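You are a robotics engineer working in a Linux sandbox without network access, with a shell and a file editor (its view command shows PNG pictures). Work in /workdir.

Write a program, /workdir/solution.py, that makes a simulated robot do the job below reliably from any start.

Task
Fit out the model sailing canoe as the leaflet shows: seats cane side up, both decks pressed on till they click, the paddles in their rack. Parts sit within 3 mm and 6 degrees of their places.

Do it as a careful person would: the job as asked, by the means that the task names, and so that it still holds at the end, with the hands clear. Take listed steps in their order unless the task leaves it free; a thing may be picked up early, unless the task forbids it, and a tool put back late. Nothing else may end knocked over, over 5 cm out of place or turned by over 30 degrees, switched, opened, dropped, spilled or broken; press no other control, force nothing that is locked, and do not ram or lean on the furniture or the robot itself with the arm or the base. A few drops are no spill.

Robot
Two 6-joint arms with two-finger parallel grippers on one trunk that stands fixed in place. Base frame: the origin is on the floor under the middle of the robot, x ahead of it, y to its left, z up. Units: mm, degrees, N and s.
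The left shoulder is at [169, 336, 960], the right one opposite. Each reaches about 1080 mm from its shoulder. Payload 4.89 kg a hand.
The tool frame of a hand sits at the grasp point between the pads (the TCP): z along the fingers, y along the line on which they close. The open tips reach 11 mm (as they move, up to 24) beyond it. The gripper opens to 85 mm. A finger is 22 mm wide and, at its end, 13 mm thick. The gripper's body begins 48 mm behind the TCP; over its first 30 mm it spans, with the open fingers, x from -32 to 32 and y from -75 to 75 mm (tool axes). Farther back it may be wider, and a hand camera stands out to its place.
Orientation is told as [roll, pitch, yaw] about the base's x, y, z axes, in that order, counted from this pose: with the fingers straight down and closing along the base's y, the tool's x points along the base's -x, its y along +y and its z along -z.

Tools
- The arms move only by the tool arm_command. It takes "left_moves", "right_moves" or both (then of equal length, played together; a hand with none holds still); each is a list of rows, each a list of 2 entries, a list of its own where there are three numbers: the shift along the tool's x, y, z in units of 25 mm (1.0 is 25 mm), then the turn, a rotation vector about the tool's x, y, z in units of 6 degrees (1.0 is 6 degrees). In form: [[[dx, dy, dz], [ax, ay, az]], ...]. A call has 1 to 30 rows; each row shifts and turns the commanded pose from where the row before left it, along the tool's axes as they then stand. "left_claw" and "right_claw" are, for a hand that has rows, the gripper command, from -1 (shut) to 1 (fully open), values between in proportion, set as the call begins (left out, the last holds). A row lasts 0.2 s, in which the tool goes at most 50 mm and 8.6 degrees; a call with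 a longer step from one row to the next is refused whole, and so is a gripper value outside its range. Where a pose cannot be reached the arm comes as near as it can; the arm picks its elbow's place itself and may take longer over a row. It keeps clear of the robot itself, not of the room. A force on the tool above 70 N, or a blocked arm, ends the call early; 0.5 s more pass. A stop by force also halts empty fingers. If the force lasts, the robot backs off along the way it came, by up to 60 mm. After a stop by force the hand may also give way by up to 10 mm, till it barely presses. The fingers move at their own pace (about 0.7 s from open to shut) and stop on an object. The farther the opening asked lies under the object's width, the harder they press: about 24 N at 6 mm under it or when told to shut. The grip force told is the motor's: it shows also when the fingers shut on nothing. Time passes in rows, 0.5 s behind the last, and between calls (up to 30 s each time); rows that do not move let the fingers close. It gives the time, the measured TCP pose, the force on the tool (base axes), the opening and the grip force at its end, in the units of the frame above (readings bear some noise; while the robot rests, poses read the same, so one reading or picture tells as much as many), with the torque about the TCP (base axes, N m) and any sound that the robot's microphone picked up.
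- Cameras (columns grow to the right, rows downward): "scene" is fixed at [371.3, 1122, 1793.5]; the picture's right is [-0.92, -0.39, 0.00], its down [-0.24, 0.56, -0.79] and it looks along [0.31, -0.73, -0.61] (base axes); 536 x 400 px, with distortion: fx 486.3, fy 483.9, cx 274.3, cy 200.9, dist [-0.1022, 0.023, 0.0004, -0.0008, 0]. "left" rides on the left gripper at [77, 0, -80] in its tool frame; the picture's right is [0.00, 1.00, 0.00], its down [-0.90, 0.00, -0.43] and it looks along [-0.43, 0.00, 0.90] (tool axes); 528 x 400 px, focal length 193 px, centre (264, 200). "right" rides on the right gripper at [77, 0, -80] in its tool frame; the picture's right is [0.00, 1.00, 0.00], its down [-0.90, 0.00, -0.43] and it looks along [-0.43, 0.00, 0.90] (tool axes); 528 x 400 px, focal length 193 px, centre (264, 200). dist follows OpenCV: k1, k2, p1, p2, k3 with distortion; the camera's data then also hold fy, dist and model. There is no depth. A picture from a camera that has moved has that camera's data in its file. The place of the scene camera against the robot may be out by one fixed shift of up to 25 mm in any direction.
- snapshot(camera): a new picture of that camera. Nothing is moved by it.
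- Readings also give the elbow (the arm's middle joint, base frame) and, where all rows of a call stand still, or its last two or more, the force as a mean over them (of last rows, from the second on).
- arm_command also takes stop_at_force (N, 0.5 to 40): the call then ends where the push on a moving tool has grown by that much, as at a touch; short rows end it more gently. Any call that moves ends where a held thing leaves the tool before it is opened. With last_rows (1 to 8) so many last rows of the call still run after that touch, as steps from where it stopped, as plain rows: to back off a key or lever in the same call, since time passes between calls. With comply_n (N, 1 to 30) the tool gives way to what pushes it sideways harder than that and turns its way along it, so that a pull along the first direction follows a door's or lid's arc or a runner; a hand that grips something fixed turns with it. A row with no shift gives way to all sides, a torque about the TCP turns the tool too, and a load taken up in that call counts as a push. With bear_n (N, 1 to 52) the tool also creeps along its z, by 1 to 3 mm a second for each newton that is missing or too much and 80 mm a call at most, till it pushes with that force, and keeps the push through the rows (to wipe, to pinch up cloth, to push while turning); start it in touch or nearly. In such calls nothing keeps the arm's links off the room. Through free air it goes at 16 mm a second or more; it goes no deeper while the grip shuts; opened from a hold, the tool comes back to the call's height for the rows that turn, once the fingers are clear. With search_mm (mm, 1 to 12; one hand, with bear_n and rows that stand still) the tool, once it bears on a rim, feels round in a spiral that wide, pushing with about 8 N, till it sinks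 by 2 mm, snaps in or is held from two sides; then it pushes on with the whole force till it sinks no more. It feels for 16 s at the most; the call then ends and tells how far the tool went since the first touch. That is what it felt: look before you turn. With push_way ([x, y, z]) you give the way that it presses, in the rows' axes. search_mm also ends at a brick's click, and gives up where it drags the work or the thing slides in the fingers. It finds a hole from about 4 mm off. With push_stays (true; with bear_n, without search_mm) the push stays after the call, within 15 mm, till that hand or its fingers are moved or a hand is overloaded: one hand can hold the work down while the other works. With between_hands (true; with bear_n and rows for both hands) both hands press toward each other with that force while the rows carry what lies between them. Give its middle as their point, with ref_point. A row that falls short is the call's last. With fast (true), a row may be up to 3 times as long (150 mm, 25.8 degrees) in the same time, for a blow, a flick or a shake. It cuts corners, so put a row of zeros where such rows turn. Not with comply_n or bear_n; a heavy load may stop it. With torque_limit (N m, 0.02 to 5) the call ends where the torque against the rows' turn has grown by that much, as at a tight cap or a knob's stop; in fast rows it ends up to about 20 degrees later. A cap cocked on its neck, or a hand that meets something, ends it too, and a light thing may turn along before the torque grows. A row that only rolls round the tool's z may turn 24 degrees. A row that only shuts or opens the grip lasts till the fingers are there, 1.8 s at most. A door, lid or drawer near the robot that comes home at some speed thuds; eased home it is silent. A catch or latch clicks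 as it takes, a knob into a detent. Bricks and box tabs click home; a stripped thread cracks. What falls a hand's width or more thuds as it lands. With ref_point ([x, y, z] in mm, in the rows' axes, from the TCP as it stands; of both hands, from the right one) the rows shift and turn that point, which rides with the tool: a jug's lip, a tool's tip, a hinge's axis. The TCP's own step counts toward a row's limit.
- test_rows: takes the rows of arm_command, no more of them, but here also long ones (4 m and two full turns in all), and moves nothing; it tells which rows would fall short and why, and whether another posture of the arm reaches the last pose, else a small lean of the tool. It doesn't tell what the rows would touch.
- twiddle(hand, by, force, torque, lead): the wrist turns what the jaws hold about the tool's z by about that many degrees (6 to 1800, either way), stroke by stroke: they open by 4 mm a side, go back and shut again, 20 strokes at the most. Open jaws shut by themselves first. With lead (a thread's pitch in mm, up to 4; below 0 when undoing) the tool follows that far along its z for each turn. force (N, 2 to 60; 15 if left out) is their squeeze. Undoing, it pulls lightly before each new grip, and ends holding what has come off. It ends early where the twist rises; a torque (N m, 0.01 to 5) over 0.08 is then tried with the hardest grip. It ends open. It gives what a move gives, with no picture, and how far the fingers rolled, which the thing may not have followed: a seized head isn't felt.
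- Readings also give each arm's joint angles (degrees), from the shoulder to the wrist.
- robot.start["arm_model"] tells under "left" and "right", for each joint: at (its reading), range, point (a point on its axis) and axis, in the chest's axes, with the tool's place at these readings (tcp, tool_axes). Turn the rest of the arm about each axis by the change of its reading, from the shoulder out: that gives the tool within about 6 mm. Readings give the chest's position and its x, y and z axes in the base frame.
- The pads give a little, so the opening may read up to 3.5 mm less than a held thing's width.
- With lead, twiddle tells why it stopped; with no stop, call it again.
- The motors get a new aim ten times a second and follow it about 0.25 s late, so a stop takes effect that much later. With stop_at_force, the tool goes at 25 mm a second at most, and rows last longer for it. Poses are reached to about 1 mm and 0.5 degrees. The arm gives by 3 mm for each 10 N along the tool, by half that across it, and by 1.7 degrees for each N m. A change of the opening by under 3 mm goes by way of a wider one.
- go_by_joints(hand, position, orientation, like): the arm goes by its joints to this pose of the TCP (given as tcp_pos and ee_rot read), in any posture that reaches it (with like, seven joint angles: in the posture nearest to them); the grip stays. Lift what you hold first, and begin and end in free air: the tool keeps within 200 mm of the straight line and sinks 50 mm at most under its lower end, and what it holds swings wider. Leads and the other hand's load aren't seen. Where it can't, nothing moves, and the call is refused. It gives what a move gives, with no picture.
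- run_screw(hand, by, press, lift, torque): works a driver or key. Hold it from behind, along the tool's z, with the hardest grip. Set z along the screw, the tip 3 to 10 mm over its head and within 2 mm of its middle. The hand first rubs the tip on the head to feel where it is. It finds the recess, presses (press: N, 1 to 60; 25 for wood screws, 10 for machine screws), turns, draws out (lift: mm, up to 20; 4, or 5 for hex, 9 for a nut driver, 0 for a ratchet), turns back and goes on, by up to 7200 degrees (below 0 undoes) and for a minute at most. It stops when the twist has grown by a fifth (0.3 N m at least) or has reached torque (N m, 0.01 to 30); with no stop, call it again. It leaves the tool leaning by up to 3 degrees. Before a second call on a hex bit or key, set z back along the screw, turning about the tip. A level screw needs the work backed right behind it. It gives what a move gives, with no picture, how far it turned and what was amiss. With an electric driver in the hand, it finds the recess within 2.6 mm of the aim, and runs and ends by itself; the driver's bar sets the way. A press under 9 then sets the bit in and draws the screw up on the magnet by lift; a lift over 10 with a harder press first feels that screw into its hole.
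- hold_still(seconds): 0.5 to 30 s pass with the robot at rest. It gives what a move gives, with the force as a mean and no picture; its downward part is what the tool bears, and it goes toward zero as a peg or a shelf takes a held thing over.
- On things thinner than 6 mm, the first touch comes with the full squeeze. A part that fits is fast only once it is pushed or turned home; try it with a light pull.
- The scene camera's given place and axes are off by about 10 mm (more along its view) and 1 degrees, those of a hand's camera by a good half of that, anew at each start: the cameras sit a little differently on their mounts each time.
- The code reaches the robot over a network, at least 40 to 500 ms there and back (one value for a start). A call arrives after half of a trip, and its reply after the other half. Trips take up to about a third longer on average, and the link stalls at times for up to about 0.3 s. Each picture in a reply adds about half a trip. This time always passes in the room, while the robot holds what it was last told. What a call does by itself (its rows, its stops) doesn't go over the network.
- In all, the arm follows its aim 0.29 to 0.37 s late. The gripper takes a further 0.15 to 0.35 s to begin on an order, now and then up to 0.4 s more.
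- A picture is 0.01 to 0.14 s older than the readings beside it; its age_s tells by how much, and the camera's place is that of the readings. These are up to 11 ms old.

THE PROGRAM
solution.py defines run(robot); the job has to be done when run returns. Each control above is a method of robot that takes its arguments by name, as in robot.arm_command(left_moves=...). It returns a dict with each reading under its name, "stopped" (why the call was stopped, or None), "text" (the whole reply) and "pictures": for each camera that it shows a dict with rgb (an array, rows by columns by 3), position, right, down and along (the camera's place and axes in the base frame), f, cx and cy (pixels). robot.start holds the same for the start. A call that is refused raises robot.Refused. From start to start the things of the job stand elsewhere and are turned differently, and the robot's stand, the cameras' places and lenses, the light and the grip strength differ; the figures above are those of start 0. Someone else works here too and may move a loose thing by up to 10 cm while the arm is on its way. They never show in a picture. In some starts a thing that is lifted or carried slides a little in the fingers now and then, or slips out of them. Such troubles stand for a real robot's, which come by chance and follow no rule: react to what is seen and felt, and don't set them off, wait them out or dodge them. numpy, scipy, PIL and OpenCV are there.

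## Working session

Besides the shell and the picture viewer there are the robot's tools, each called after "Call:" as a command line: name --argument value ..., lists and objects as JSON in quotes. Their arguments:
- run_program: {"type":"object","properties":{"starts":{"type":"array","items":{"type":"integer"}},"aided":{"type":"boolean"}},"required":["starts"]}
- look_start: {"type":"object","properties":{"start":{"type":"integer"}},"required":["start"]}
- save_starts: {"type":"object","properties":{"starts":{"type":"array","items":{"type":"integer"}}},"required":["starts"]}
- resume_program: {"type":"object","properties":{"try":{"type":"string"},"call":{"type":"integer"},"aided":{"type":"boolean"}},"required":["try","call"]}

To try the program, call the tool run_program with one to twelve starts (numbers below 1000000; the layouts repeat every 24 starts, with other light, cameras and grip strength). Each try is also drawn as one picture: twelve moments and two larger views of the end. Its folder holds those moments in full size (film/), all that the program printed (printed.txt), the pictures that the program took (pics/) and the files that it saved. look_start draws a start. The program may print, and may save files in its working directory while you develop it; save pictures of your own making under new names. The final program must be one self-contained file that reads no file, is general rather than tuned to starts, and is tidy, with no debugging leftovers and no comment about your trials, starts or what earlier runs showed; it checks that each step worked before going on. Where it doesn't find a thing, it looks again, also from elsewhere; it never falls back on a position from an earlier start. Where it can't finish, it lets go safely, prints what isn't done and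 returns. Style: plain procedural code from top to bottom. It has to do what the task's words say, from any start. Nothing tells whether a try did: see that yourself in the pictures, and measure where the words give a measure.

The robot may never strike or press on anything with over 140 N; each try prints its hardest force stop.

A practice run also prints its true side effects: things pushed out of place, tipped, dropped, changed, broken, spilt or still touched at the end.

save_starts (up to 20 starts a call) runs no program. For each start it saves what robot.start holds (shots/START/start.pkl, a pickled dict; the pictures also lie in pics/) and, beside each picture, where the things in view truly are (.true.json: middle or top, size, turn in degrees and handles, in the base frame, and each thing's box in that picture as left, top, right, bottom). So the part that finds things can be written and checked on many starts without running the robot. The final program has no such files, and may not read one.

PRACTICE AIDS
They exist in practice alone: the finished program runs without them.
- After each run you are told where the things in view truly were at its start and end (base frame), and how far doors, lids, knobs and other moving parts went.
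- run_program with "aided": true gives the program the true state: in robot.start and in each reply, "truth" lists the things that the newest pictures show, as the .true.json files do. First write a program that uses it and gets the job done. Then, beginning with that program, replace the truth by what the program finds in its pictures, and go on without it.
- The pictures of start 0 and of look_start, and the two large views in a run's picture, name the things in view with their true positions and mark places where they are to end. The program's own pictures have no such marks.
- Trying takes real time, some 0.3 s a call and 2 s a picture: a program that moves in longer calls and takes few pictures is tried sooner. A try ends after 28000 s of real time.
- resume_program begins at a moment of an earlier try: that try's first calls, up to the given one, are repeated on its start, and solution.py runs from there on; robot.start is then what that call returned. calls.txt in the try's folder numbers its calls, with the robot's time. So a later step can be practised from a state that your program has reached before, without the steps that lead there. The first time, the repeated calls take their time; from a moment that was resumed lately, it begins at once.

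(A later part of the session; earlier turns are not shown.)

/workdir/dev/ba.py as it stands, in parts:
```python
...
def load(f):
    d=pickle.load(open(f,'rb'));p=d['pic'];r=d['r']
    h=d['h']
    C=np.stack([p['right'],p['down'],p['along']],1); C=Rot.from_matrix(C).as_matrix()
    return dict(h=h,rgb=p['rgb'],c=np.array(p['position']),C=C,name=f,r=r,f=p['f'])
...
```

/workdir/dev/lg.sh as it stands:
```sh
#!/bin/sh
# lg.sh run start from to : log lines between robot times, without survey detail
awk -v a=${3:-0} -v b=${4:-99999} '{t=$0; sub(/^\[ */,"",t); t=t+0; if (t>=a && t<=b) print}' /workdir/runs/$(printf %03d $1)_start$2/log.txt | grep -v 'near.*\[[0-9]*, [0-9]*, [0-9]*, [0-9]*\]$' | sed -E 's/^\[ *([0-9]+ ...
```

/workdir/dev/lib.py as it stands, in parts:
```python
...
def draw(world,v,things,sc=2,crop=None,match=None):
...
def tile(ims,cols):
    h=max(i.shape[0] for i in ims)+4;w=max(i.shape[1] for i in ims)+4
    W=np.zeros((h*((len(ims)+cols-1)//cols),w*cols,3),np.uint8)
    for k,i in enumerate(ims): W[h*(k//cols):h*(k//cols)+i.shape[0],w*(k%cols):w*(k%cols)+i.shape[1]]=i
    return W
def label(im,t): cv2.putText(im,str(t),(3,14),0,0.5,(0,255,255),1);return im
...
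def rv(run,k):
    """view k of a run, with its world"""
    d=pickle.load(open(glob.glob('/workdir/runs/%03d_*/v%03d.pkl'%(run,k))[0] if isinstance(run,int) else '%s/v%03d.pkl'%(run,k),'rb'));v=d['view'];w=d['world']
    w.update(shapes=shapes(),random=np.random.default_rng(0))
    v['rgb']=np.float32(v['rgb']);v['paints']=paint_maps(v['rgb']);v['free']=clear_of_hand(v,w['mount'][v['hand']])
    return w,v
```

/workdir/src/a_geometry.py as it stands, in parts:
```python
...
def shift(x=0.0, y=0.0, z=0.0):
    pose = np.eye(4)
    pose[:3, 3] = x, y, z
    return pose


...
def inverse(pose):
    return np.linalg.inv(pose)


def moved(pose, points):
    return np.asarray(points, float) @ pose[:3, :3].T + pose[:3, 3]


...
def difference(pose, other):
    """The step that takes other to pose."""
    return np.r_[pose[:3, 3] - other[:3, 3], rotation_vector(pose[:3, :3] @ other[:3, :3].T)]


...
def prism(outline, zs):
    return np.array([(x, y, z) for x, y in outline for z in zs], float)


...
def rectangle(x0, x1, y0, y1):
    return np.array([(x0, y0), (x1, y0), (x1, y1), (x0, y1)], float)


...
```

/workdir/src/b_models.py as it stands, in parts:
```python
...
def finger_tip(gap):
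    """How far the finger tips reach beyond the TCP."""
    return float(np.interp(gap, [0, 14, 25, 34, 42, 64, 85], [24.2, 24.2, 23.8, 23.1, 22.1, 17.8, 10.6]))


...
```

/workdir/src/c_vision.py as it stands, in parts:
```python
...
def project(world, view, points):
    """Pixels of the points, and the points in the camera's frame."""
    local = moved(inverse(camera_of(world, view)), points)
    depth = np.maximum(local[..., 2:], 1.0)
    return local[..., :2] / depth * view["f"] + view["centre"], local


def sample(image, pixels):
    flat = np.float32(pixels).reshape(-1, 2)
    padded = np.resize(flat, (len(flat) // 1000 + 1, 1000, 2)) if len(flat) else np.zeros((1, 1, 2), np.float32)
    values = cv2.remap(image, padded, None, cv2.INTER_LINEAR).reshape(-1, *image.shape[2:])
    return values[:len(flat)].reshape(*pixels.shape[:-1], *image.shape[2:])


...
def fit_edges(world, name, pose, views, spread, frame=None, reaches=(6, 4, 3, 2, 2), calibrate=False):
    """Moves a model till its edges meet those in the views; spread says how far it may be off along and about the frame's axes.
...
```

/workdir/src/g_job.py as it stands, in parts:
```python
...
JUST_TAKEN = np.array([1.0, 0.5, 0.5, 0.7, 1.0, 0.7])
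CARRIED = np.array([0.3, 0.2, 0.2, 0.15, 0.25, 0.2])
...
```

```bash
cd /workdir && export W=170; grep -h "hull True" runs/019*/log.txt | sed -E 's/array//g;s/np.float64//' | awk '!s[$6 $7 $8 $9]++' | cut -c1-170; dev/lg.sh 19 33 | grep -v " aim \|hull True" | awk '/===== mast thwart/{f=1} f' | head -100
```

```text
[  82  125 p16] hull True (([698.2, -90.5, 740.3]), (-0.13)) [([-1.7, -4.3, -0.2, -0.7, -0.1,  0.3]), ([-1.9, -2.6,  4.7,  0.4,  0.8,  0.1])]
[ 564  978 p78] hull True (([695. , -95.4, 740.3]), (-1.78)) [([-1.7, -4.3, -0.2, -0.7, -0.1,  0.3]), ([-1.9, -2.6,  4.7,  0.4,  0.8,  0.1])]
[1015 1543 p129] hull True (([695. , -95.4, 740.3]), (-1.78)) [([-1.7, -4.3, -0.2, -0.7, -0.1,  0.3]), ([-1.9, -2.6,  4.7,  0.4,  0.8,  0.1])]
[  83  126 p16] hull True (([697.5,  10.1, 740.6]), (-0.11)) [([ 0.4,  2.4, 10. ,  0.6,  0.3,  0.4]), ([ 3. , -1.2, -7.7, -0.1,  0.1, -0.2])]
[  77  112 p16] hull True (([697.8,  10.4, 741.2]), (-0.09)) [([-9. , -1.6, -2.8,  0.1,  0.1, -0.2]), ([-5.5,  1.9, -2. ,  0.1, -0. , -0.2])]
[  90  125 p16] hull True (([699.2, -39.9, 739.6]), (0.08)) [([ 0.1, -0.3,  2. , -0.1,  0.3, -0. ]), ([-4.5, -2.2,  7.1, -1.1,  0.2,  0.5])]
[1035 1383 p113] hull True (([699.2, -39.9, 739.6]), (0.08)) [([ 0.1, -0.3,  2. , -0.1,  0.3, -0. ]), ([-4.5, -2.2,  7.1, -1.1,  0.2,  0.5])]
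[  88  130 p16] hull True (([688. , -32.5, 741.9]), (0.02)) [([ 3. ,  1.9,  1.4, -0.2,  1. ,  0.3]), ([ 2.6, -3.5,  3.3, -0. , -0.8, -0.3])]
[  80  126 p16] hull True (([698.3,  59.6, 740.7]), (0.1)) [([ 0.5, -2.5, -1.7,  0.3, -0.3, -0.1]), ([-5.2, -2.6, -3.8, -0.1, -0.3, -0.3])]
[  82  123 p16] hull True (([698.9,  59.7, 741. ]), (-0.02)) [([-3.4,  0.2, -6.2, -0.6,  0.4,  0.4]), ([-4.3,  4.8,  1.3, -0.1,  0.3, -0.1])]
[  80  115 p16] hull True (([697.9,  10.4, 740.7]), (-0.09)) [([ 2.1, -2.2,  1.5, -0.3,  0.2,  0.9]), ([ 2.1,  1.3, -4.5,  0. , -0.2, -0.5])]
398 p56] ===== mast thwart 233 MB
412 p58] near bow deck [ 755.2 -273.1 740.8] hd -25 tilt 0 moved 0.5/0.1 met 0.80 col 0.78 [56, 57]
412 p58] plan bow deck ('right', 'cost 0.1 w 16 open 28', ([ 755.2, -273.1, 774.9, -0. , 0.1, -24.6]), 'to', ([ 698.3, -117.3, 848.9, -0. , -0.2, -89.9]))
425 p60] grip bow deck change [ 0.2 -0.3 0. 0.1 -0.6 -0.1] met 0.77 col 0.57 gap 15.8
425 p60] take bow deck gap 15.8
431 p61] grip bow deck change [-0.1 0. -0. -0. -0. 0. ] met 0.78 col 0.47 gap 15.8
433 p62] grip bow deck change [-0.3 -0.1 -0.1 0. -0. -0.1] met 0.40 col 0.35 gap 15.4
438 p62] bear 3 {} off [ 0.4 0.1 1.1 -0.1 -0.2 0.2] F [1.62, -0.31, 1.23] 
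442 p62] ! right ['bear_n', 'search_mm'] ['the right tool went since the first touch: [-0.9, -0.1, -1.5]', 'heard: snap', 'stopped in row 5 (right hand): it sank and bear
442 p62] bear 5 {'search_mm': 2} off [-0.4 -0.1 -0.6 -0.1 -0.5 0.2] F [-0.2, -1.01, 4.64] click
446 p62] insert
452 p64] seated bow deck [-0.1 0. -0.5 0.6 -0.2 0.3] met 0.67 col 0.69 [62, 63]
452 p64] ===== bow deck 233 MB
466 p66] near stern deck [738.1 467.8 740.5] hd -15 tilt 0 moved 0.4/0.2 met 0.85 col 0.75 [64, 65]
466 p66] plan stern deck ('left', 'cost 0.1 w 16 open 28', ([738.2, 467.8, 774.7, 0. , 0.3, -15.2]), 'to', ([697.6, 236.7, 848.8, -0. , -0.2, 90.1]))
483 p68] grip stern deck change [ 0. -0.3 -0.2 -0. -0.1 0.3] met 0.81 col 0.55 gap 15.8
483 p68] take stern deck gap 15.8
489 p69] grip stern deck change [-0.2 0.2 -0.1 -0. 0. 0.1] met 0.77 col 0.43 gap 15.8
492 p70] grip stern deck change [ 0.1 0.1 -0. -0. 0. 0. ] met 0.76 col 0.30 gap 15.8
497 p70] ! left ['bear_n'] ['heard: snap'] gap 15.8 [697.8, 238.1, 847.8]
497 p70] bear 3 {} off [ 0. 0.3 -0.2 -0. -0. -0.1] F [-0.97, 0.96, 1.55] click
502 p70] insert
512 p72] seated stern deck [-0. 0. -0.1 -0.6 0.7 0.2] met 0.74 col 0.56 [70, 71]
512 p72] ===== stern deck 233 MB
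529 p74] near aft paddle [ 874. -224.5 746.1] hd 6 tilt 2 moved 0.9/0.6 met 0.71 col 0.36 [72, 73]
529 p74] plan aft paddle ('right', 'cost 0.8 w 18 open 30', ([ 873.5, -224.3, 889.6, 22. , 2.3, 96.5]), 'to', ([775.1, 171.8, 904.9, 0. , -24.2, 0.1]))
543 p76] grip aft paddle change [ 0.2 -1.5 0.1 0.3 0. -0.1] met 0.85 col 0.59 gap 18.0
543 p76] take aft paddle gap 18.0
550 p77] grip aft paddle change [ 0.1 0.8 0.1 -0.2 -0. 0.2] met 0.72 col 0.21 gap 18.0
553 p78] grip aft paddle change [ 0.1 -0.4 0. 0.1 0. -0.1] met 0.75 col 0.10 gap 18.0
564 p78] bear 3 {} off [-0.4 -0.1 5.5 0. -0.1 0.1] F [-0.03, -0.08, 1.24] 
582 p78] ! right ['bear_n', 'search_mm'] ['the right tool went since the first touch: [-0.6, 0.9, -0.9]'] gap 18.0 [775.8, 173.2, 907.5]
582 p78] bear 5 {'search_mm': 2} off [-1.1 1. 0.6 -0.2 -0.1 -0.2] F [-0.03, -0.23, 4.72] 
587 p78] insert
604 p80] seated aft paddle [ 0. -0. -1.3 -0.1 2.7 1.5] met 0.57 col 0.39 [78, 79]
604 p80] ===== aft paddle 233 MB
620 p82] near fore paddle [ 870.6 -184.5 746.3] hd 6 tilt 3 moved 0.4/1.2 met 0.59 col 0.25 [80, 81]
654 p90] survey: missing []
689 p93] near fore paddle [ 870.7 -184.8 745.8] hd 6 tilt 3 moved 0.4/0.5 met 0.71 col 0.33 [90, 91, 92]
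689 p93] plan fore paddle ('right', 'cost 0.2 w 18 open 30', ([ 870.6, -178.7, 888.5, 8.6, 1.2, 96.1]), 'to', ([777.5, 107.8, 904.3, 0. , -12.2, 0.1]))
702 p95] grip fore paddle change [-1. 0.3 0.3 -0.5 -0.5 0.1] met 0.78 col 0.59 gap 18.0
702 p95] take fore paddle gap 18.0
709 p96] grip fore paddle change [-0.6 0.2 0.1 -0. -0.2 0. ] met 0.87 col 0.29 gap 18.0
712 p97] grip fore paddle change [ 0.1 -0.1 0. 0. 0. -0. ] met 0.86 col 0.26 gap 18.0
719 p97] bear 3 {} off [ 0.2 -0.8 -0.9 0.2 0. -0. ] F [-0.04, 0.01, 0.75] 
724 p97] insert
740 p99] seated fore paddle [ 0. -0. -1.1 0.1 2.5 1. ] met 0.59 col 0.42 [97, 98]
740 p99] ===== fore paddle 233 MB
752 p101] near mast [ 866. -140.4 746.6] hd 97 tilt 3 moved 0.8/0.5 met 0.89 col 0.51 [99, 100]
752 p101] plan mast ('right', 'cost 0.2 w 8 open 20', ([ 863. , -128.9, 943.3, -1.9, -12.2, 7.5]), 'to', ([695.5, -58.3, 977.7, 0. , -12.2, 0.1]))
767 p103] grip mast change [ 0.6 -0.8 -0. 0.2 0.1 0.3] met 0.85 col 0.59 gap 8.0
767 p103] take mast gap 8.0
771 p104] grip mast change [ 0.4 -0.2 -0.1 -0. 0.1 -0.1] met 0.85 col 0.51 gap 8.0
774 p105] grip mast change [-0.1 0.2 0. -0.1 -0. -0. ] met 0.89 col 0.51 gap 8.0
786 p105] bear 3 {} off [ 0.6 -0.3 9.1 -0. 0.2 -0.2] F [-0.05, 0.04, 0.01] 
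804 p105] ! right ['bear_n', 'search_mm'] ['the right tool went since the first touch: [-0.1, 1.5, -0.8]'] gap 8.0 [695.7, -56.2, 976.0]
804 p105] bear 5 {'search_mm': 2} off [ 0.7 1.4 -1.7 0.1 -0.1 -1. ] F [-0.02, -0.08, 4.46] 
808 p105] insert
817 p107] seated mast [ 0. 0. -2. -1. 0.2 5.2] met 0.44 col 0.38 [105, 106]
817 p107] near mast [699.2 -59.6 780.1] hd 95 tilt 3 moved 3.1/6.9 met 0.78 col 0.45 [105, 106]
817 p107] ** not in place mast [ 0.8 -1.3 -0.7 -3.1 -0.8 5.1]
817 p107] plan mast ('left', 'cost 0.0 w 8 open 20', ([695.4, -49.3, 975. , -3. , -1.1, 5.2]), 'to', ([697.7, -58.3, 975.9, -0. , -0.2, 0.1]))
842 p109] grip mast change [-0.3 -0.8 0. 0.3 -0.1 -0.5] met 0.88 col 0.52 gap 7.8
842 p109] take mast gap 7.8
842 p109] ** travel failed left [ 698.6 -58.4 1034.5] [ 694.5 -47.7 1007.5]
842 p109] ** travel failed left [ 696.1 -48. 1006.4] [ 694.5 -47.7 1007.5]
867 p109] ** insert failed
874 p111] near mast [698.3 -59.8 779.8] hd 95 tilt 3 moved 1.6/0.6 met 0.79 col 0.48 [109, 110]
874 p111] plan mast ('left', 'cost 0.0 w 8 open 20', ([695.5, -48.6, 974.6, -3.3, -0.8, 5.2]), 'to', ([697.7, -58.3, 975.9, -0. , -0.2, 0.1]))
890 p113] grip mast change [-0.3 -0.9 0. 0.2 -0.1 0.2] met 0.90 col 0.52 gap 7.9
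890 p113] take mast gap 7.9
890 p113] ** travel failed left [ 698.3 -58.2 1034.5] [ 695.3 -47.2 1006.8]
890 p113] ** travel failed left [ 696.1 -46.8 1005.9] [ 695.3 -47.2 1006.8]
914 p113] ** insert failed
928 p115] near mast [697.4 -59.2 779.7] hd 95 tilt 3 moved 0.4/0.3 met 0.81 col 0.48 [113, 114]
928 p115] plan mast ('left', 'cost 0.0 w 8 open 20', ([695.2, -48.5, 974.6, -3.1, -0.6, 5.3]), 'to', ([697.7, -58.3, 975.9, -0. , -0.2, 0.1]))
942 p117] grip mast change [ 1.7 0.1 -0. -0. 0.5 -0.9] met 0.71 col 0.22 gap 7.9
942 p117] take mast gap 7.9
942 p117] ** travel failed left [ 698.3 -58.2 1035.1] [ 695. -46.2 1004.9]
942 p117] ** travel failed left [ 695.5 -46.6 1006.6] [ 695. -46.2 1004.9]
964 p117] ** insert failed
973 p119] near mast [697.8 -59.2 779.8] hd 101 tilt 3 moved 1.3/5.3 met 0.82 col 0.50 [117, 118]
973 p119] plan mast ('left', 'cost 0.0 w 8 open 20', ([696.2, -48.4, 974.7, -3.2, -0.5, 10.9]), 'to', ([697.7, -58.3, 975.9, -0. , -0.2, 0.1]))
987 p121] grip mast change [-0.7 -0. 0. -0. -0.2 0.1] met 0.82 col 0.51 gap 7.9
987 p121] take mast gap 7.9
987 p121] ** travel failed left [ 698.1 -58.2 1035. ] [ 694.8 -47. 1007. ]
987 p121] ** travel failed left [ 696.3 -46.4 1006.7] [ 694.8 -47. 1007. ]
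1011 p121] ** insert failed
1023 p123] near mast [698.1 -59. 780.2] hd 101 tilt 3 moved 0.5/0.3 met 0.86 col 0.51 [121, 122]
1023 p123] plan mast ('left', 'cost 0.0 w 8 open 20', ([697.4, -48.6, 975.1, -3.1, -0.2, 11.1]), 'to', ([697.7, -58.3, 975.9, -0. , -0.2, 0.1]))
1037 p125] grip mast change [ 0.2 0.5 0.1 -0.2 -0. -0. ] met 0.82 col 0.50 gap 8.0
1037 p125] take mast gap 8.0
1037 p125] ** travel failed left [ 697.5 -58.1 1035.1] [ 697.3 -46.4 1007.4]
1037 p125] ** travel failed left [ 696.9 -46.4 1007.1] [ 697.3 -46.4 1007.4]
1061 p125] ** insert failed
1069 p127] near mast [697.7 -59.3 779.7] hd 101 tilt 3 moved 0.4/0.4 met 0.82 col 0.43 [125, 126]
1069 p127] plan mast ('left', 'cost 0.0 w 8 open 20', ([697.4, -47.9, 974.6, -3.3, -0.1, 11.1]), 'to', ([697.7, -58.3, 975.9, -0. , -0.2, 0.1]))
1083 p129] grip mast change [ 1. -0.8 0.1 0.2 0.2 -0. ] met 0.87 col 0.51 gap 8.0
1083 p129] take mast gap 8.0
1083 p129] ** travel failed left [ 697.2 -58.3 1034.4] [ 697.2 -46.3 1006.1]
```

```bash
cd /workdir/dev; export OMP_NUM_THREADS=1 OPENBLAS_NUM_THREADS=1; cat > s2.py <<'EOF'
from lib import *
# s2.py run start k0 k1.. [/ start k0 ..]: in-hand pictures with the grip as first measured
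ims=[];run=int(sys.argv[1]);cols=0
for grp in ' '.join(sys.argv[2:]).split('/'):
    s,*ks=map(int,grp.split());d='/workdir/runs/%03d_start%d'%(run,s);cols=max(cols,len(ks))
    w0,_=rv(d,ks[0]);H=w0['held'];n=H['name']
    for k in ks:
        w,v=rv(d,k);w['poses'].pop(n,None)
        ims.append(label(draw(w,v,{n:v['tool']@H['pose']},2,(210,264,185)),'%d %d %s'%(s,k,n)))
cv2.imwrite('/tmp/a.png',tile(ims,cols))
EOF
python3 s2.py 19 28 27 28 29 / 28 41 42 43 / 29 27 28 29 / 29 57 58 59
```

```text
(no output)
```

View /tmp/a.png

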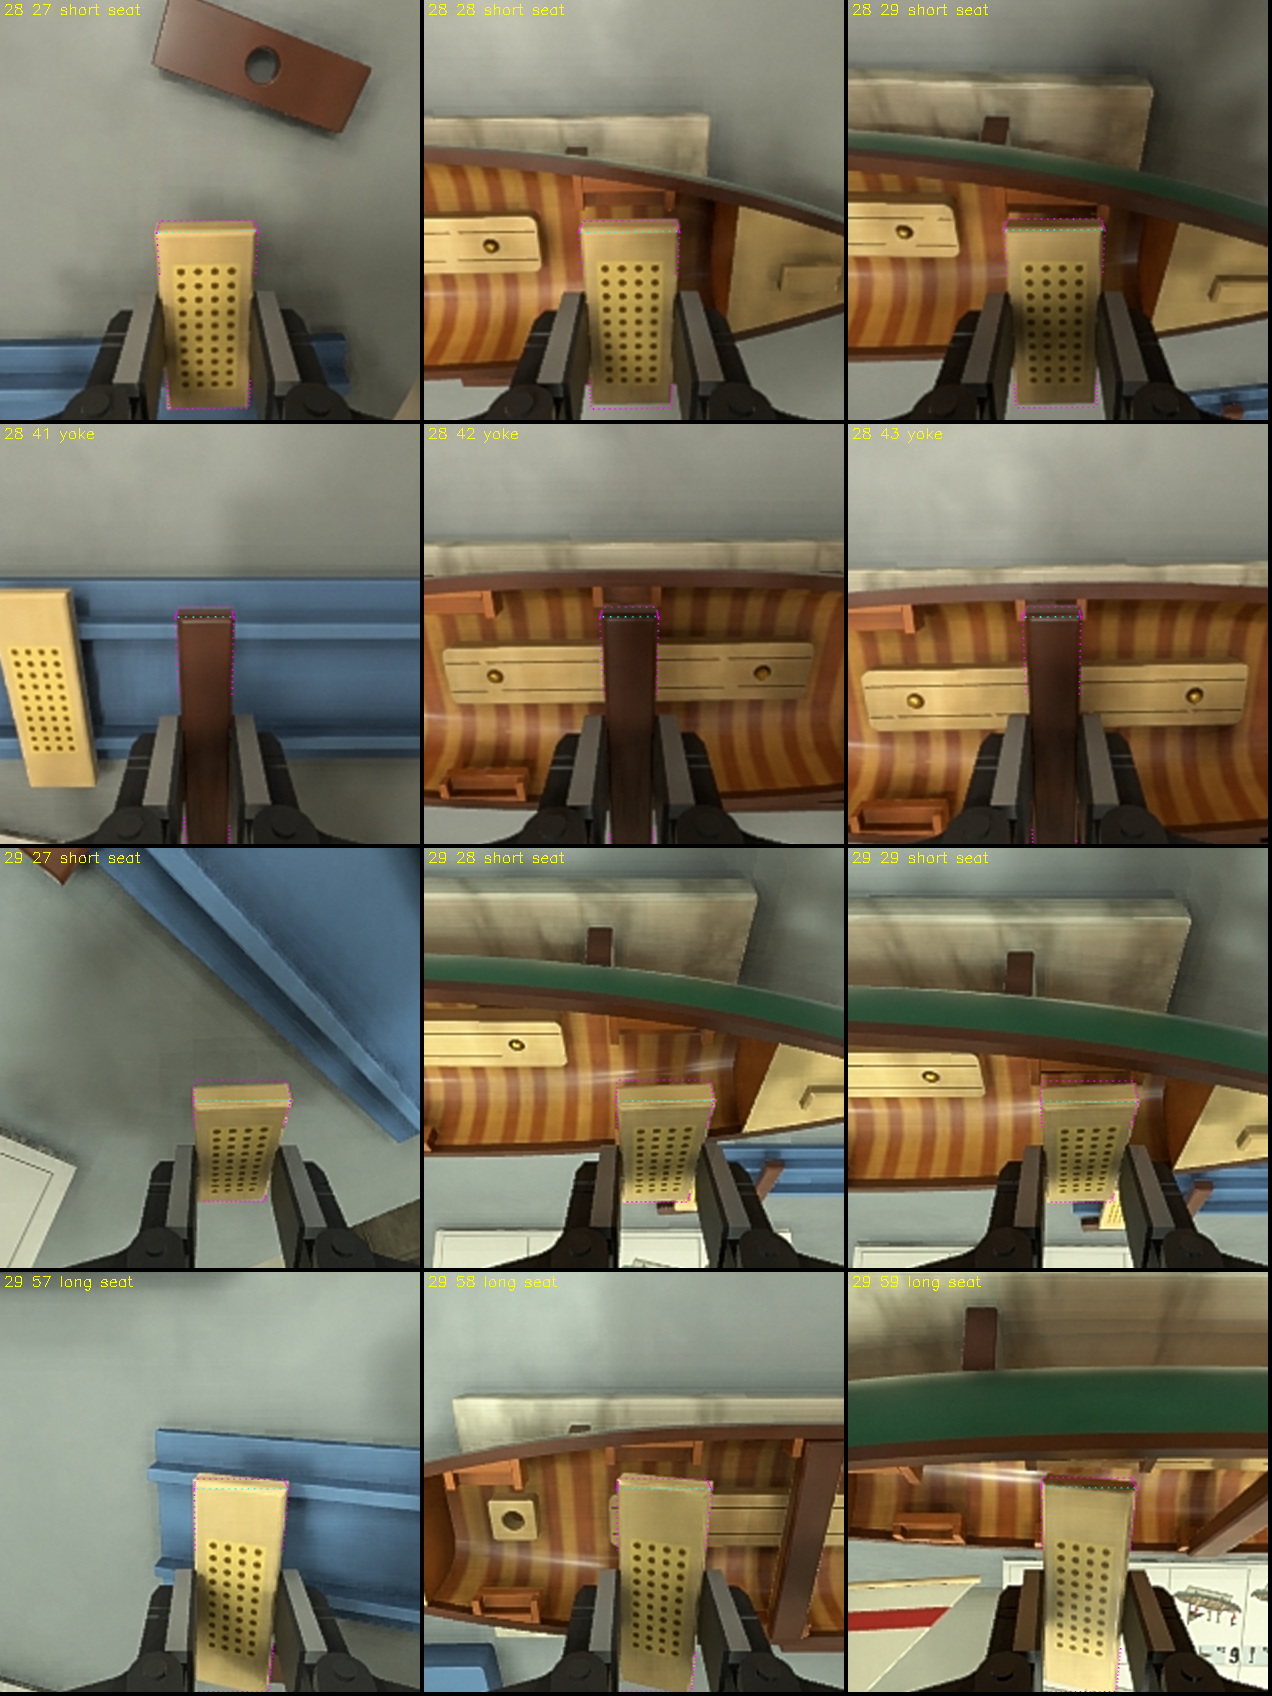

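```bash
cd /workdir/dev; export OMP_NUM_THREADS=1 OPENBLAS_NUM_THREADS=1; cat > s3.py <<'EOF'
from lib import *
def episodes(d):
    E=[];last=None
    for f in sorted(glob.glob(d+'/v*.pkl')):
        D=pickle.load(open(f,'rb'));H=D['world']['held'];k=int(f[-7:-4])
        if not H: last=None;continue
        key=(H['name'],H['from'].tobytes())
        if key!=last: E.append([])
        E[-1].append(k);last=key
    return E
if __name__=='__main__':
  for d in sorted(glob.glob('/workdir/runs/%03d_start*'%int(sys.argv[1]))):
    print(d[-8:])
    for ks in episodes(d):
        w0,v=rv(d,ks[0]);H=w0['held'];n=H['name'];o=[];G=H['pose']
        for i,k in enumerate(ks):
            w,v=rv(d,k);w['poses'][n]=v['tool']@G;pads=v['tool']@shift(z=finger_tip(v['gap'])-5)
            m0=fit_edges(w,n,v['tool']@G,[v],CARRIED/30,pads,(2,))[1]
            p,m=fit_edges(w,n,v['tool']@G,[v],JUST_TAKEN,pads,(4,3,2,2))
            dd=difference(inverse(v['tool'])@p,G)
            if i==0: G=inverse(v['tool'])@p
            o.append('%.2f>%.2f(%.1f,%.1f,%.1f)'%(m0,m,dd[0],dd[2],dd[4]))
        print('  ',n[:9],ks[0],*o[:5])
EOF
python3 s3.py 19
```

```text
_start25
   floor boa 19 0.39>0.76(-0.4,-1.0,0.3) 0.30>0.79(-0.9,-0.1,0.7) 0.21>0.77(-1.0,0.0,0.9)
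   short sea 27 0.52>0.85(0.1,-0.5,1.0) 0.73>0.76(0.1,-0.4,0.4) 0.68>0.70(0.2,-0.3,0.2)
   yoke 35 0.67>0.73(-0.0,-0.0,-0.6) 0.52>0.88(-0.2,0.0,0.2) 0.58>0.86(-0.2,-0.1,0.0)
   long seat 43 0.71>0.77(0.2,-0.3,0.3) 0.48>0.70(0.3,0.0,0.3) 0.66>0.78(0.1,-0.1,0.1)
   mast thwa 51 0.56>0.74(0.2,0.2,-0.6) 0.65>0.76(-0.2,-0.0,-0.0) 0.58>0.67(-0.1,-0.1,-0.3)
   mast thwa 57 0.47>0.73(-0.2,-0.3,-0.9) 0.74>0.80(-0.1,-0.2,-0.3) 0.66>0.70(0.0,-0.1,-0.2)
   bow deck 65 0.54>0.66(-0.2,0.1,0.2) 0.56>0.53(0.2,-0.1,0.1) 0.29>0.74(0.0,-0.1,-0.6) 0.52>0.67(0.0,0.0,-0.1) 0.35>0.52(-1.8,-0.2,-0.0)
   bow deck 92 0.46>0.51(-0.2,0.0,0.1) 0.50>0.55(0.4,-0.1,0.2) 0.52>0.61(-0.5,0.0,0.1) 0.53>0.59(0.3,-0.2,0.3) 0.62>0.64(0.2,-0.2,0.0)
   bow deck 111 0.35>0.57(0.5,0.1,0.2) 0.53>0.64(-0.4,-0.1,-0.3) 0.44>0.52(-0.2,-0.0,-0.3) 0.28>0.48(-2.0,-0.5,-0.3) 0.21>0.50(-2.3,-0.5,-0.1)
   bow deck 132 0.36>0.68(-0.6,0.2,-0.5) 0.39>0.62(0.6,0.0,0.1) 0.56>0.66(-0.1,0.0,-0.1)
   stern dec 140 0.50>0.85(0.5,0.1,0.1) 0.75>0.78(0.0,0.0,-0.0) 0.75>0.74(0.1,0.1,0.0)
   aft paddl 159 0.74>0.76(-0.9,0.1,-0.3) 0.50>0.82(0.6,-0.1,0.3) 0.57>0.82(0.0,0.0,0.0)
_start28
   floor boa 19 0.76>0.80(0.2,-0.1,-0.0) 0.71>0.83(-0.1,-0.0,-0.2) 0.69>0.85(-0.2,-0.0,-0.4)
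   short sea 27 0.47>0.71(-0.2,0.2,0.2) 0.27>0.75(0.7,0.4,0.8) 0.42>0.53(0.8,0.4,0.2)
   short sea 33 0.44>0.67(0.3,0.4,-0.2) 0.46>0.81(1.0,0.1,0.3) 0.67>0.81(0.4,-0.0,-0.1)
   yoke 41 0.53>0.80(-0.3,0.2,0.6) 0.51>0.65(0.6,0.4,1.0) 0.58>0.75(1.0,0.4,0.6)
   yoke 47 0.52>0.62(0.4,0.0,0.1) 0.54>0.78(2.0,0.6,1.5) 0.54>0.58(0.2,0.0,0.0) 0.58>0.76(2.0,0.5,1.6) 0.45>0.66(-0.0,-0.0,0.2)
   yoke 55 0.53>0.67(0.5,0.1,0.0) 0.54>0.64(0.2,0.0,0.0) 0.49>0.59(0.3,0.0,0.0)
_start29
   floor boa 19 0.61>0.80(-0.0,-0.1,0.1) 0.62>0.78(-0.2,-0.2,-0.0) 0.57>0.80(0.3,-0.3,0.1)
   short sea 27 0.57>0.70(-0.7,-0.2,1.5) 0.55>0.68(-0.1,-0.1,0.1) 0.66>0.70(0.1,0.0,0.2) 0.38>0.35(-0.5,-0.2,1.2) 0.41>0.40(0.2,-0.0,0.4)
   short sea 35 0.75>0.79(-0.2,-0.1,0.0) 0.54>0.75(-0.4,0.1,-0.2) 0.17>0.25(2.1,0.2,0.7)
   short sea 41 0.51>0.47(-0.9,0.3,1.4) 0.26>0.80(1.3,-0.1,-0.5) 0.41>0.75(1.6,-0.0,-0.2)
   yoke 49 0.59>0.83(-0.4,0.1,0.1) 0.76>0.82(0.5,0.0,-0.4) 0.69>0.72(0.1,-0.0,-0.3)
   long seat 57 0.50>0.63(0.3,0.2,-0.3) 0.36>0.53(0.2,-0.0,-0.0) 0.52>0.62(-0.3,0.0,-0.0)
_start31
   floor boa 19 0.18>0.77(0.7,-0.7,-0.4) 0.25>0.69(-1.0,-0.0,0.6) 0.35>0.76(-1.2,-0.3,0.6)
   short sea 27 0.45>0.57(-0.8,-0.1,0.3)
   short sea 31 0.42>0.67(1.2,-0.2,-0.3) 0.59>0.68(-0.0,-0.2,0.2) 0.46>0.65(-0.5,-0.2,0.3)
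   long seat 41 0.44>0.52(1.0,-0.4,0.2)
   yoke 45 0.65>0.78(-0.3,-0.0,-0.0) 0.58>0.71(0.1,0.0,0.0) 0.46>0.58(-0.8,-0.1,-0.0)
   long seat 53 0.28>0.65(1.6,0.4,1.5) 0.55>0.70(-0.4,0.2,0.8) 0.43>0.55(-1.2,0.3,0.5) 0.43>0.56(-0.6,0.3,0.6) 0.52>0.65(-1.2,0.1,0.7)
   long seat 63 0.48>0.66(-0.1,-0.5,-0.9) 0.56>0.63(-0.0,-0.1,0.1) 0.53>0.62(0.4,-0.1,-0.2)
   mast thwa 71 0.43>0.65(-0.5,-0.3,-1.4) 0.65>0.70(-0.2,-0.1,-0.5) 0.37>0.55(-1.0,-0.2,-0.2)
   bow deck 79 0.29>0.59(-0.6,-0.7,0.2) 0.45>0.56(0.5,-0.4,-0.0) 0.55>0.62(0.4,-0.3,0.1)
   stern dec 87 0.26>0.46(0.0,-0.3,-0.4) 0.44>0.60(0.2,-0.5,-0.5) 0.45>0.58(0.2,-0.4,-0.3)
_start32
_start33
   floor boa 19 0.56>0.84(0.4,-0.4,0.3) 0.41>0.81(-0.2,-0.3,-0.1) 0.66>0.82(0.2,-0.2,0.1)
   short sea 27 0.44>0.55(-0.6,-0.3,-0.1) 0.61>0.75(0.2,-0.2,0.0) 0.52>0.73(0.3,-0.2,-0.1)
   yoke 35 0.53>0.86(0.1,-0.1,-0.4) 0.62>0.75(-0.0,0.0,-0.1) 0.55>0.67(-0.2,0.0,0.1)
   long seat 43 0.44>0.75(0.7,-0.0,0.3) 0.52>0.71(-0.4,-0.1,-0.2) 0.64>0.77(0.0,-0.2,-0.4)
   mast thwa 51 0.76>0.84(-0.0,-0.0,-0.5) 0.36>0.70(1.3,0.3,0.4) 0.34>0.68(1.4,0.4,0.7)
   bow deck 59 0.56>0.78(0.2,0.0,-0.6) 0.76>0.79(-0.1,-0.1,0.0) 0.26>0.68(-0.8,-0.3,-0.3)
   stern dec 67 0.75>0.81(0.0,-0.2,-0.1) 0.61>0.79(-0.2,-0.2,0.1) 0.62>0.79(0.0,-0.2,0.0)
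   aft paddl 75 0.27>0.85(0.2,0.1,0.0) 0.39>0.81(0.0,0.9,-0.6) 0.70>0.82(0.2,0.8,-0.5)
   fore padd 94 0.53>0.77(-1.0,0.3,-0.5) 0.77>0.88(-0.8,0.1,-0.3) 0.83>0.86(-0.6,0.1,-0.2)
   mast 102 0.58>0.85(0.6,-0.0,0.1) 0.81>0.87(0.3,-0.0,0.0) 0.86>0.90(-0.0,0.0,-0.1)
   mast 108 0.72>0.89(-0.3,0.0,-0.1)
   mast 112 0.72>0.90(-0.3,0.0,-0.1)
   mast 116 0.72>0.70(1.7,-0.0,0.5)
   mast 120 0.77>0.82(-0.7,0.0,-0.2)
   mast 124 0.78>0.82(0.2,0.1,-0.0)
   mast 128 0.64>0.87(1.0,0.1,0.2)
   mast 132 0.76>0.80(0.7,0.1,0.1)
_start34
   floor boa 19 0.44>0.68(0.0,-0.7,0.6) 0.37>0.79(-0.7,0.3,0.2) 0.56>0.78(-0.3,0.2,0.0)
   short sea 38 0.47>0.71(-0.4,-0.1,-0.1) 0.47>0.83(-0.6,-0.1,-0.2) 0.56>0.80(-0.5,-0.1,-0.2)
   yoke 46 0.40>0.84(-0.3,-0.0,0.2) 0.72>0.71(0.5,0.1,-0.1) 0.48>0.60(-1.0,-0.1,0.2)
   long seat 54 0.24>0.66(0.7,-0.1,-0.1) 0.53>0.61(-0.4,0.0,0.0) 0.62>0.56(0.6,0.1,-0.5)
   long seat 60 0.35>0.65(-0.1,-0.0,-0.1) 0.45>0.71(1.5,0.1,0.0) 0.50>0.75(1.3,0.1,-0.2) 0.44>0.57(1.9,0.2,-0.4)
   long seat 67 0.23>0.64(1.7,0.3,-0.0) 0.40>0.67(0.5,0.2,-0.2) 0.26>0.32(-1.0,0.0,0.1)
   long seat 73 0.20>0.56(1.3,0.3,-0.1) 0.40>0.61(0.5,0.1,-0.5) 0.28>0.62(0.6,0.0,0.0)
_start35
   floor boa 19 0.76>0.82(0.2,-0.2,0.0) 0.37>0.76(0.8,0.0,-0.0) 0.61>0.80(0.6,0.0,-0.4)
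   short sea 27 0.71>0.78(0.1,-0.1,-0.4) 0.50>0.69(-0.3,-0.1,-0.2) 0.56>0.73(-0.1,-0.2,-0.8) 0.67>0.68(0.1,0.0,-0.1) 0.64>0.66(0.5,-0.0,-0.4)
   short sea 35 0.65>0.83(-0.3,-0.2,0.1) 0.36>0.68(0.4,0.1,0.1) 0.51>0.77(-0.3,-0.1,-0.0) 0.58>0.74(-0.3,0.1,0.3) 0.52>0.75(-0.1,0.1,0.3)
```

```bash
cd /workdir/dev; export OMP_NUM_THREADS=1 OPENBLAS_NUM_THREADS=1; cat > s4.py <<'EOF'
from lib import *
from s3 import episodes
def hp(v):
    g=np.log(v['rgb'].mean(2)+8);return cv2.GaussianBlur(g,(0,0),.7)-cv2.GaussianBlur(g,(0,0),2.5)
def align(a,b,mask):
    best=[]
    ys,xs=np.nonzero(mask);P=np.c_[xs,ys].astype(np.float32);ref=a[ys,xs]
    sh=np.array([(x,y) for x in np.arange(-2,2.01,.2) for y in np.arange(-4,4.01,.2)],np.float32)
    c=[np.corrcoef(ref,sample(b,P+s))[0,1] for s in sh];return '(%.1f,%.1f|%.2f)'%(*sh[np.argmax(c)],max(c))
for d in sorted(glob.glob('/workdir/runs/%03d_start*'%int(sys.argv[1])))[1:]:
    print(d[-8:])
    for ks in episodes(d):
        w0,v0=rv(d,ks[0]);H=w0['held'];n=H['name']
        if 'seat' not in n and 'floor' not in n: continue
        T=v0['tool']@H['pose'];L,W,_=np.ptp(w0['shapes'][n]['corners'],axis=0)/2
        m=np.zeros((400,528),np.uint8);cv2.fillConvexPoly(m,project(w0,v0,moved(T,prism(rectangle(-L+5,L-5,-W+3,W-3),[4])))[0].round().astype(np.int32),1)
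        m&=v0['free']>0
        g=np.zeros_like(m);g[290:390,150:380]=1;g&=cv2.erode(np.uint8(v0['rgb'].max(2)<70),np.ones((5,5)));
        o=[]
        for k in ks[1:3]:
            w,v=rv(d,k);o+=['part',align(hp(v0),hp(v),m),'hand',align(hp(v0),hp(v),g)]
        print('  ',n[:9],ks[0],*o)
EOF
python3 s4.py 19
```

```text
_start28
   floor boa 19 part (-0.0,0.2|0.98) hand (-0.0,0.0|0.97) part (-0.0,0.6|0.90) hand (-0.0,0.0|0.95)
   short sea 27 part (-0.2,-1.8|0.97) hand (-0.0,0.0|0.96) part (-0.2,-1.8|0.96) hand (-0.0,0.0|0.92)
   short sea 33 part (-0.0,0.0|0.98) hand (-0.0,-0.2|0.86) part (-0.0,0.0|0.98) hand (-0.0,-0.2|0.87)
_start29
   floor boa 19 part (-0.0,0.2|0.95) hand (-0.0,-0.2|0.80) part (-0.0,0.2|0.97) hand (-0.0,-0.2|0.78)
   short sea 27 part (-0.0,0.0|0.97) hand (-0.0,0.2|0.85) part (-0.0,0.0|0.97) hand (-0.0,0.2|0.86)
   short sea 35 part (-0.0,0.0|0.97) hand (-0.0,0.2|0.86) part (1.0,3.4|0.22) hand (-0.0,-0.2|0.81)
   short sea 41 part (-0.0,0.0|0.96) hand (-0.0,-0.2|0.82) part (-0.0,0.0|0.96) hand (-0.0,-0.2|0.75)
   long seat 57 part (-0.0,0.0|0.99) hand (-0.0,0.0|0.94) part (-0.0,0.0|0.98) hand (-0.0,-0.2|0.58)
_start31
   floor boa 19 part (-0.0,0.2|0.96) hand (-0.2,-0.2|0.86) part (-0.0,0.2|0.90) hand (-0.2,-0.2|0.83)
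   short sea 27
   short sea 31 part (-0.0,0.0|0.99) hand (-0.0,0.2|0.89) part (-0.0,0.0|0.99) hand (-0.0,0.2|0.89)
   long seat 41
   long seat 53 part (-0.0,0.0|0.98) hand (-0.2,0.2|0.85) part (-0.0,0.0|0.98) hand (-0.2,0.2|0.85)
   long seat 63 part (-0.0,0.0|0.97) hand (-0.0,0.2|0.92) part (-0.0,0.0|0.97) hand (-0.0,0.0|0.91)
_start32
_start33
   floor boa 19 part (-0.0,-0.2|0.92) hand (-0.0,-0.2|0.74) part (-0.0,-0.2|0.95) hand (-0.0,-0.2|0.73)
   short sea 27 part (-0.2,0.2|0.94) hand (-0.0,0.2|0.83) part (-0.2,0.2|0.94) hand (-0.0,0.2|0.83)
   long seat 43 part (-0.0,0.0|0.99) hand (-0.0,0.2|0.94) part (-0.0,0.0|0.99) hand (-0.0,0.0|0.94)
_start34
   floor boa 19 part (-0.0,0.2|0.97) hand (-0.0,0.2|0.89) part (-0.0,0.2|0.95) hand (-0.0,0.2|0.87)
   short sea 38 part (-0.0,0.0|0.97) hand (0.2,0.2|0.82) part (-0.0,0.0|0.97) hand (0.2,0.2|0.82)
   long seat 54 part (-0.0,0.0|0.99) hand (-0.0,0.0|0.96) part (-0.0,0.0|0.89) hand (-0.0,-0.2|0.63)
   long seat 60 part (-0.0,0.0|0.98) hand (-0.0,0.0|0.91) part (-0.2,-0.2|0.90) hand (-0.0,-0.2|0.90)
   long seat 67 part (-0.0,0.0|0.96) hand (-0.0,0.0|0.91) part (-0.0,3.8|0.69) hand (-0.0,-0.2|0.86)
   long seat 73 part (-0.0,0.0|0.96) hand (-0.0,0.0|0.91) part (0.6,-1.8|0.83) hand (-0.0,-0.2|0.85)
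_start35
   floor boa 19 part (-0.0,-0.2|0.91) hand (-0.0,0.2|0.85) part (-0.0,0.4|0.90) hand (-0.0,0.0|0.87)
   short sea 27 part (-0.0,0.0|0.98) hand (-0.0,0.2|0.89) part (-0.0,0.0|0.96) hand (0.2,-0.2|0.67)
   short sea 35 part (-0.0,0.0|0.98) hand (-0.0,0.2|0.84) part (-0.0,0.0|0.97) hand (0.2,-0.2|0.59)
```

```bash
cd /workdir && export W=150; dev/lg.sh 19 35 170 | grep -v " aim "; echo; dev/lg.sh 19 25 330 560 | grep -v " aim "
```

```text
175 p24] seated floor board [ 0.7 -0. -0.3 0.3 -0. -0. ] met 0.78 col 0.85 [22, 23]
175 p24] ===== floor board 233 MB
185 p26] near short seat [823.8 421.8 755.4] hd 47 tilt 21 moved 0.5/0.4 met 0.87 col 0.91 [24, 25]
185 p26] plan short seat ('left', 'cost 1.3 w 26 open 38', ([810.9, 415.1, 774.5, 12.2, -28.6, 46.3]), 'to', ([690.5, 122.6, 836.3, -0.1, -12. , -0.1]
201 p28] grip short seat change [ 0.1 0.2 -0.1 0.2 -0.4 0.1] met 0.79 col 0.60 gap 25.9
201 p28] take short seat gap 25.9
207 p29] grip short seat change [ 7.1 0.4 13.5 -0.5 32.4 -0.3] met 0.54 col 0.50 gap 25.9
211 p30] grip short seat change [ -7.6 -0.9 -17.8 0.2 -24.7 1. ] met 0.47 col 0.77 gap 25.9
215 p30] ! left ['stop_at_force'] ["stopped in row 11 (left hand): the force on the tool changed by as much as was asked; the commanded pose now lies 
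218 p31] grip short seat change [-14.1 -0.6 -0.9 -0.2 20.3 -0.2] met 0.59 col 0.60 gap 25.9
221 p31] ! left ['stop_at_force'] ["stopped in row 6 (left hand): the force on the tool changed by as much as was asked; the commanded pose now lies o
224 p32] grip short seat change [ 6.4 0.4 11. -1.8 -24. -0.2] met 0.46 col 0.82 gap 25.9
226 p32] ! left ['stop_at_force'] ["stopped in row 3 (left hand): the force on the tool changed by as much as was asked; the commanded pose now lies o
240 p32] ! left ['stop_at_force'] ["stopped in row 15 (left hand): the force on the tool changed by as much as was asked; the commanded pose now lies 
244 p32] ** insert failed
251 p34] near short seat [816.4 416.1 753.8] hd 47 tilt 18 moved 9.8/3.2 met 0.89 col 0.89 [32, 33]
251 p34] plan short seat ('left', 'cost 0.8 w 26 open 38', ([808.2, 413.8, 775. , 11.2, -25.7, 47.2]), 'to', ([696.1, 122.6, 836.3, -0.1, -12. , -0.1]
267 p36] grip short seat change [-0.3 -0. -0.2 0. 0.1 -0.2] met 0.82 col 0.61 gap 26.0
267 p36] take short seat gap 26.0
272 p37] grip short seat change [ 6. -0.3 18.1 -0.7 32.9 0.6] met 0.47 col 0.68 gap 26.0
276 p38] grip short seat change [ 1.7 -0.5 3.2 0.6 16.8 -0.9] met 0.49 col 0.74 gap 26.0
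280 p38] ! left ['stop_at_force'] ["stopped in row 8 (left hand): the force on the tool changed by as much as was asked; the commanded pose now lies o
283 p39] grip short seat change [ 1.6 -0.4 -3.2 -0.2 0.7 -0. ] met 0.72 col 0.77 gap 26.0
285 p39] ! left ['stop_at_force'] ["stopped in row 5 (left hand): the force on the tool changed by as much as was asked; the commanded pose now lies o
288 p40] grip short seat change [ 0.2 0. 0. 0. 0. -0. ] met 0.75 col 0.78 gap 26.0
291 p40] ! left ['stop_at_force'] ["stopped in row 5 (left hand): the force on the tool changed by as much as was asked; the commanded pose now lies o
293 p40] ** travel failed left [782.1 398. 859.4] [667. 124.3 868.9]
320 p40] ! left ['stop_at_force'] ['the left forearm leant on something, up to 81 N', 'hardest press of base, trunk or arm so far: 81 N', 'stops so fa
322 p40] ! left [] ['hardest press of base, trunk or arm so far: 81 N', 'stops so far: 1'] gap 34.0 [760.8, 348.2, 849.1]
324 p40] ! left [] ['hardest press of base, trunk or arm so far: 81 N', 'stops so far: 1'] gap 34.0 [758.2, 353.1, 880.9]
324 p40] ** insert failed
324 p40] ** travel failed left [797.5 381.4 896. ] [758.2 353.1 880.9]
324 p40] ** travel failed left [797.5 381.4 896. ] [758.2 353.1 880.9]
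324 p40] ** travel failed left [ 730. 420. 1030.] [758.2 353.1 880.9]
324 p40] ** travel failed left [ 880. 420. 1030.] [758.2 353.1 880.9]
324 p40] ** travel failed left [ 880. 140. 1030.] [758.2 353.1 880.9]
324 p40] ** travel failed left [ 730. 140. 1030.] [758.2 353.1 880.9]
324 p40] ** travel failed right [ 730. -420. 1030.] [ 399.3 -600.1 1079.1]
324 p40] ** travel failed right [ 880. -420. 1030.] [ 399.3 -600.1 1079.1]
324 p40] ** travel failed right [ 880. -140. 1030.] [ 399.3 -600.1 1079.1]
324 p40] ** travel failed right [ 730. -140. 1030.] [ 399.3 -600.1 1079.1]

334 p44] grip long seat change [ 0.2 0.1 -0.3 0.1 0.3 -0.1] met 0.77 col 0.44 gap 26.0
334 p44] take long seat gap 26.0
338 p45] grip long seat change [ 0.2 -0.2 0.1 -0. 0.1 -0. ] met 0.64 col 0.17 gap 26.0
341 p46] grip long seat change [-0.1 -0. -0.1 0. 0. 0. ] met 0.77 col 0.19 gap 26.0
352 p46] bear 3 {} off [-0.1 -0. 4.4 0.2 -0.1 -0. ] F [-0.05, 0.1, 2.63] 
356 p46] ! left ['bear_n', 'search_mm'] ['the left tool went since the first touch: [0.1, -1.0, -5.0]', 'stopped in row 5 (left hand): it sank and bea
356 p46] bear 5 {'search_mm': 2} off [ 0.1 -1.1 -0.7 -0.4 -1.2 0.4] F [-0.36, -0.37, 4.17] 
360 p46] insert
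366 p48] seated long seat [ 0. -0.5 -0.7 -0. -0.8 0.2] met 0.68 col 0.85 [46, 47]
366 p48] ===== long seat 233 MB
378 p50] near mast thwart [800.3 276.6 743.8] hd 92 tilt 0 moved 0.5/0.4 met 0.84 col 0.88 [48, 49]
378 p50] plan mast thwart ('left', 'cost 0.7 w 20 open 32', ([800.2, 278.7, 766.8, -11.8, -0.4, -87.7]), 'to', ([ 695.5, -207.6, 837.3, -0.5, -12.2, -
391 p52] grip mast thwart change [ 0.2 -0.3 0.2 0. -0.6 0.1] met 0.74 col 0.62 gap 19.9
391 p52] take mast thwart gap 19.9
397 p53] grip mast thwart change [-0.1 -0.1 -0. -0. -0. -0. ] met 0.74 col 0.69 gap 19.9
400 p54] grip mast thwart change [-0.1 -0. -0. 0. -0. -0. ] met 0.66 col 0.64 gap 19.9
406 p54] bear 3 {} off [ 0.1 -0.2 2.9 0.2 0. -0.2] F [0.18, 0.23, 2.07] 
416 p54] ! left ['bear_n', 'search_mm'] ['the left tool went since the first touch: [-0.1, -1.3, -4.0]', 'stopped in row 5 (left hand): it sank and be
416 p54] bear 5 {'search_mm': 2} off [ 0.1 -1.2 -1.1 -0.1 -0.6 -0.1] F [0.56, -0.69, 4.48] 
421 p54] insert
427 p56] seated mast thwart [ 0. -1. -1.6 -0. 0.6 0.5] met 0.67 col 0.57 [54, 55]
427 p56] ** not in place mast thwart [ 0. -1. -1.6 -0. 0.6 0.5]
427 p56] near mast thwart [ 696.8 -208.8 812.5] hd -180 tilt 0 moved 0.7/1.1 met 0.70 col 0.59 [54, 55]
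427 p56] ** not in place mast thwart [-0.8 -0.9 -1.8 0.6 0.1 0.3]
427 p56] plan mast thwart ('right', 'cost 1.4 w 20 open 26', ([ 696.8, -208.8, 831. , 0.1, -0.1, 0.1]), 'to', ([ 697.6, -207.7, 832.8, -0.5, -0.2, -0.
449 p58] grip mast thwart change [-0.2 -0.4 -0.3 -0. -0.9 0.2] met 0.74 col 0.65 gap 20.1
449 p58] take mast thwart gap 20.1
451 p59] grip mast thwart change [-0.1 -0.1 -0.1 -0. -0.1 0. ] met 0.77 col 0.64 gap 20.1
454 p60] grip mast thwart change [ 0. -0. -0. 0. -0.1 0. ] met 0.71 col 0.61 gap 20.1
466 p60] bear 3 {} off [ 0.1 0.2 3.6 0.2 -0.4 -0.1] F [-0.44, -0.16, 2.22] 
473 p60] ! right ['bear_n', 'search_mm'] ['the right tool went since the first touch: [1.2, -0.4, -5.0]', 'stopped in row 5 (right hand): it sank and 
473 p60] bear 5 {'search_mm': 2} off [ 1.3 -0.2 -1.3 -0.3 0. -0.1] F [0.16, 0.04, 4.36] 
477 p60] insert
484 p62] seated mast thwart [-0. -0.6 0.1 0. 1.6 -0.4] met 0.69 col 0.61 [60, 61]
484 p62] ===== mast thwart 233 MB
493 p64] near bow deck [ 765.5 -407.7 741.6] hd -180 tilt 1 moved 0.3/0.1 met 0.73 col 0.76 [62, 63]
493 p64] plan bow deck ('right', 'cost 0.1 w 16 open 28', ([ 765.6, -408. , 775.7, 0.6, 0.1, 0. ]), 'to', ([ 697.4, -266.5, 850. , -0.5, -0.2, 89.9]))
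510 p66] grip bow deck change [-0.2 -1.2 0.1 0.5 0.2 -0.3] met 0.66 col 0.26 gap 15.3
510 p66] take bow deck gap 15.3
516 p67] grip bow deck change [ 0.1 -0. 0. 0. 0. -0. ] met 0.58 col -0.05 gap 15.3
518 p68] grip bow deck change [ 4.8 0.3 -20.4 -0.1 -7.5 -1.2] met 0.63 col 0.23 gap 15.3
521 p68] ! right ['stop_at_force'] ['heard: snap', "stopped in row 4 (right hand): the force on the tool changed by as much as was asked; the commande
522 p68] ! right ['stop_at_force'] ['heard: pop'] gap 15.3 [695.3, -258.9, 857.8]
524 p69] grip bow deck change [ 5.1 0.3 -9.3 -1.4 -10.3 0.2] met 0.43 col 0.29 gap 15.3
526 p69] ! right ['stop_at_force'] ["stopped in row 3 (right hand): the force on the tool changed by as much as was asked; the commanded pose now lies
528 p69] ! right ['stop_at_force'] ["stopped in row 7 (right hand): the force on the tool changed by as much as was asked; the commanded pose now lies
529 p70] grip bow deck change [ 5.2 0.5 -0.3 0.4 34.8 0.8] met 0.34 col 0.43 gap 15.3
```

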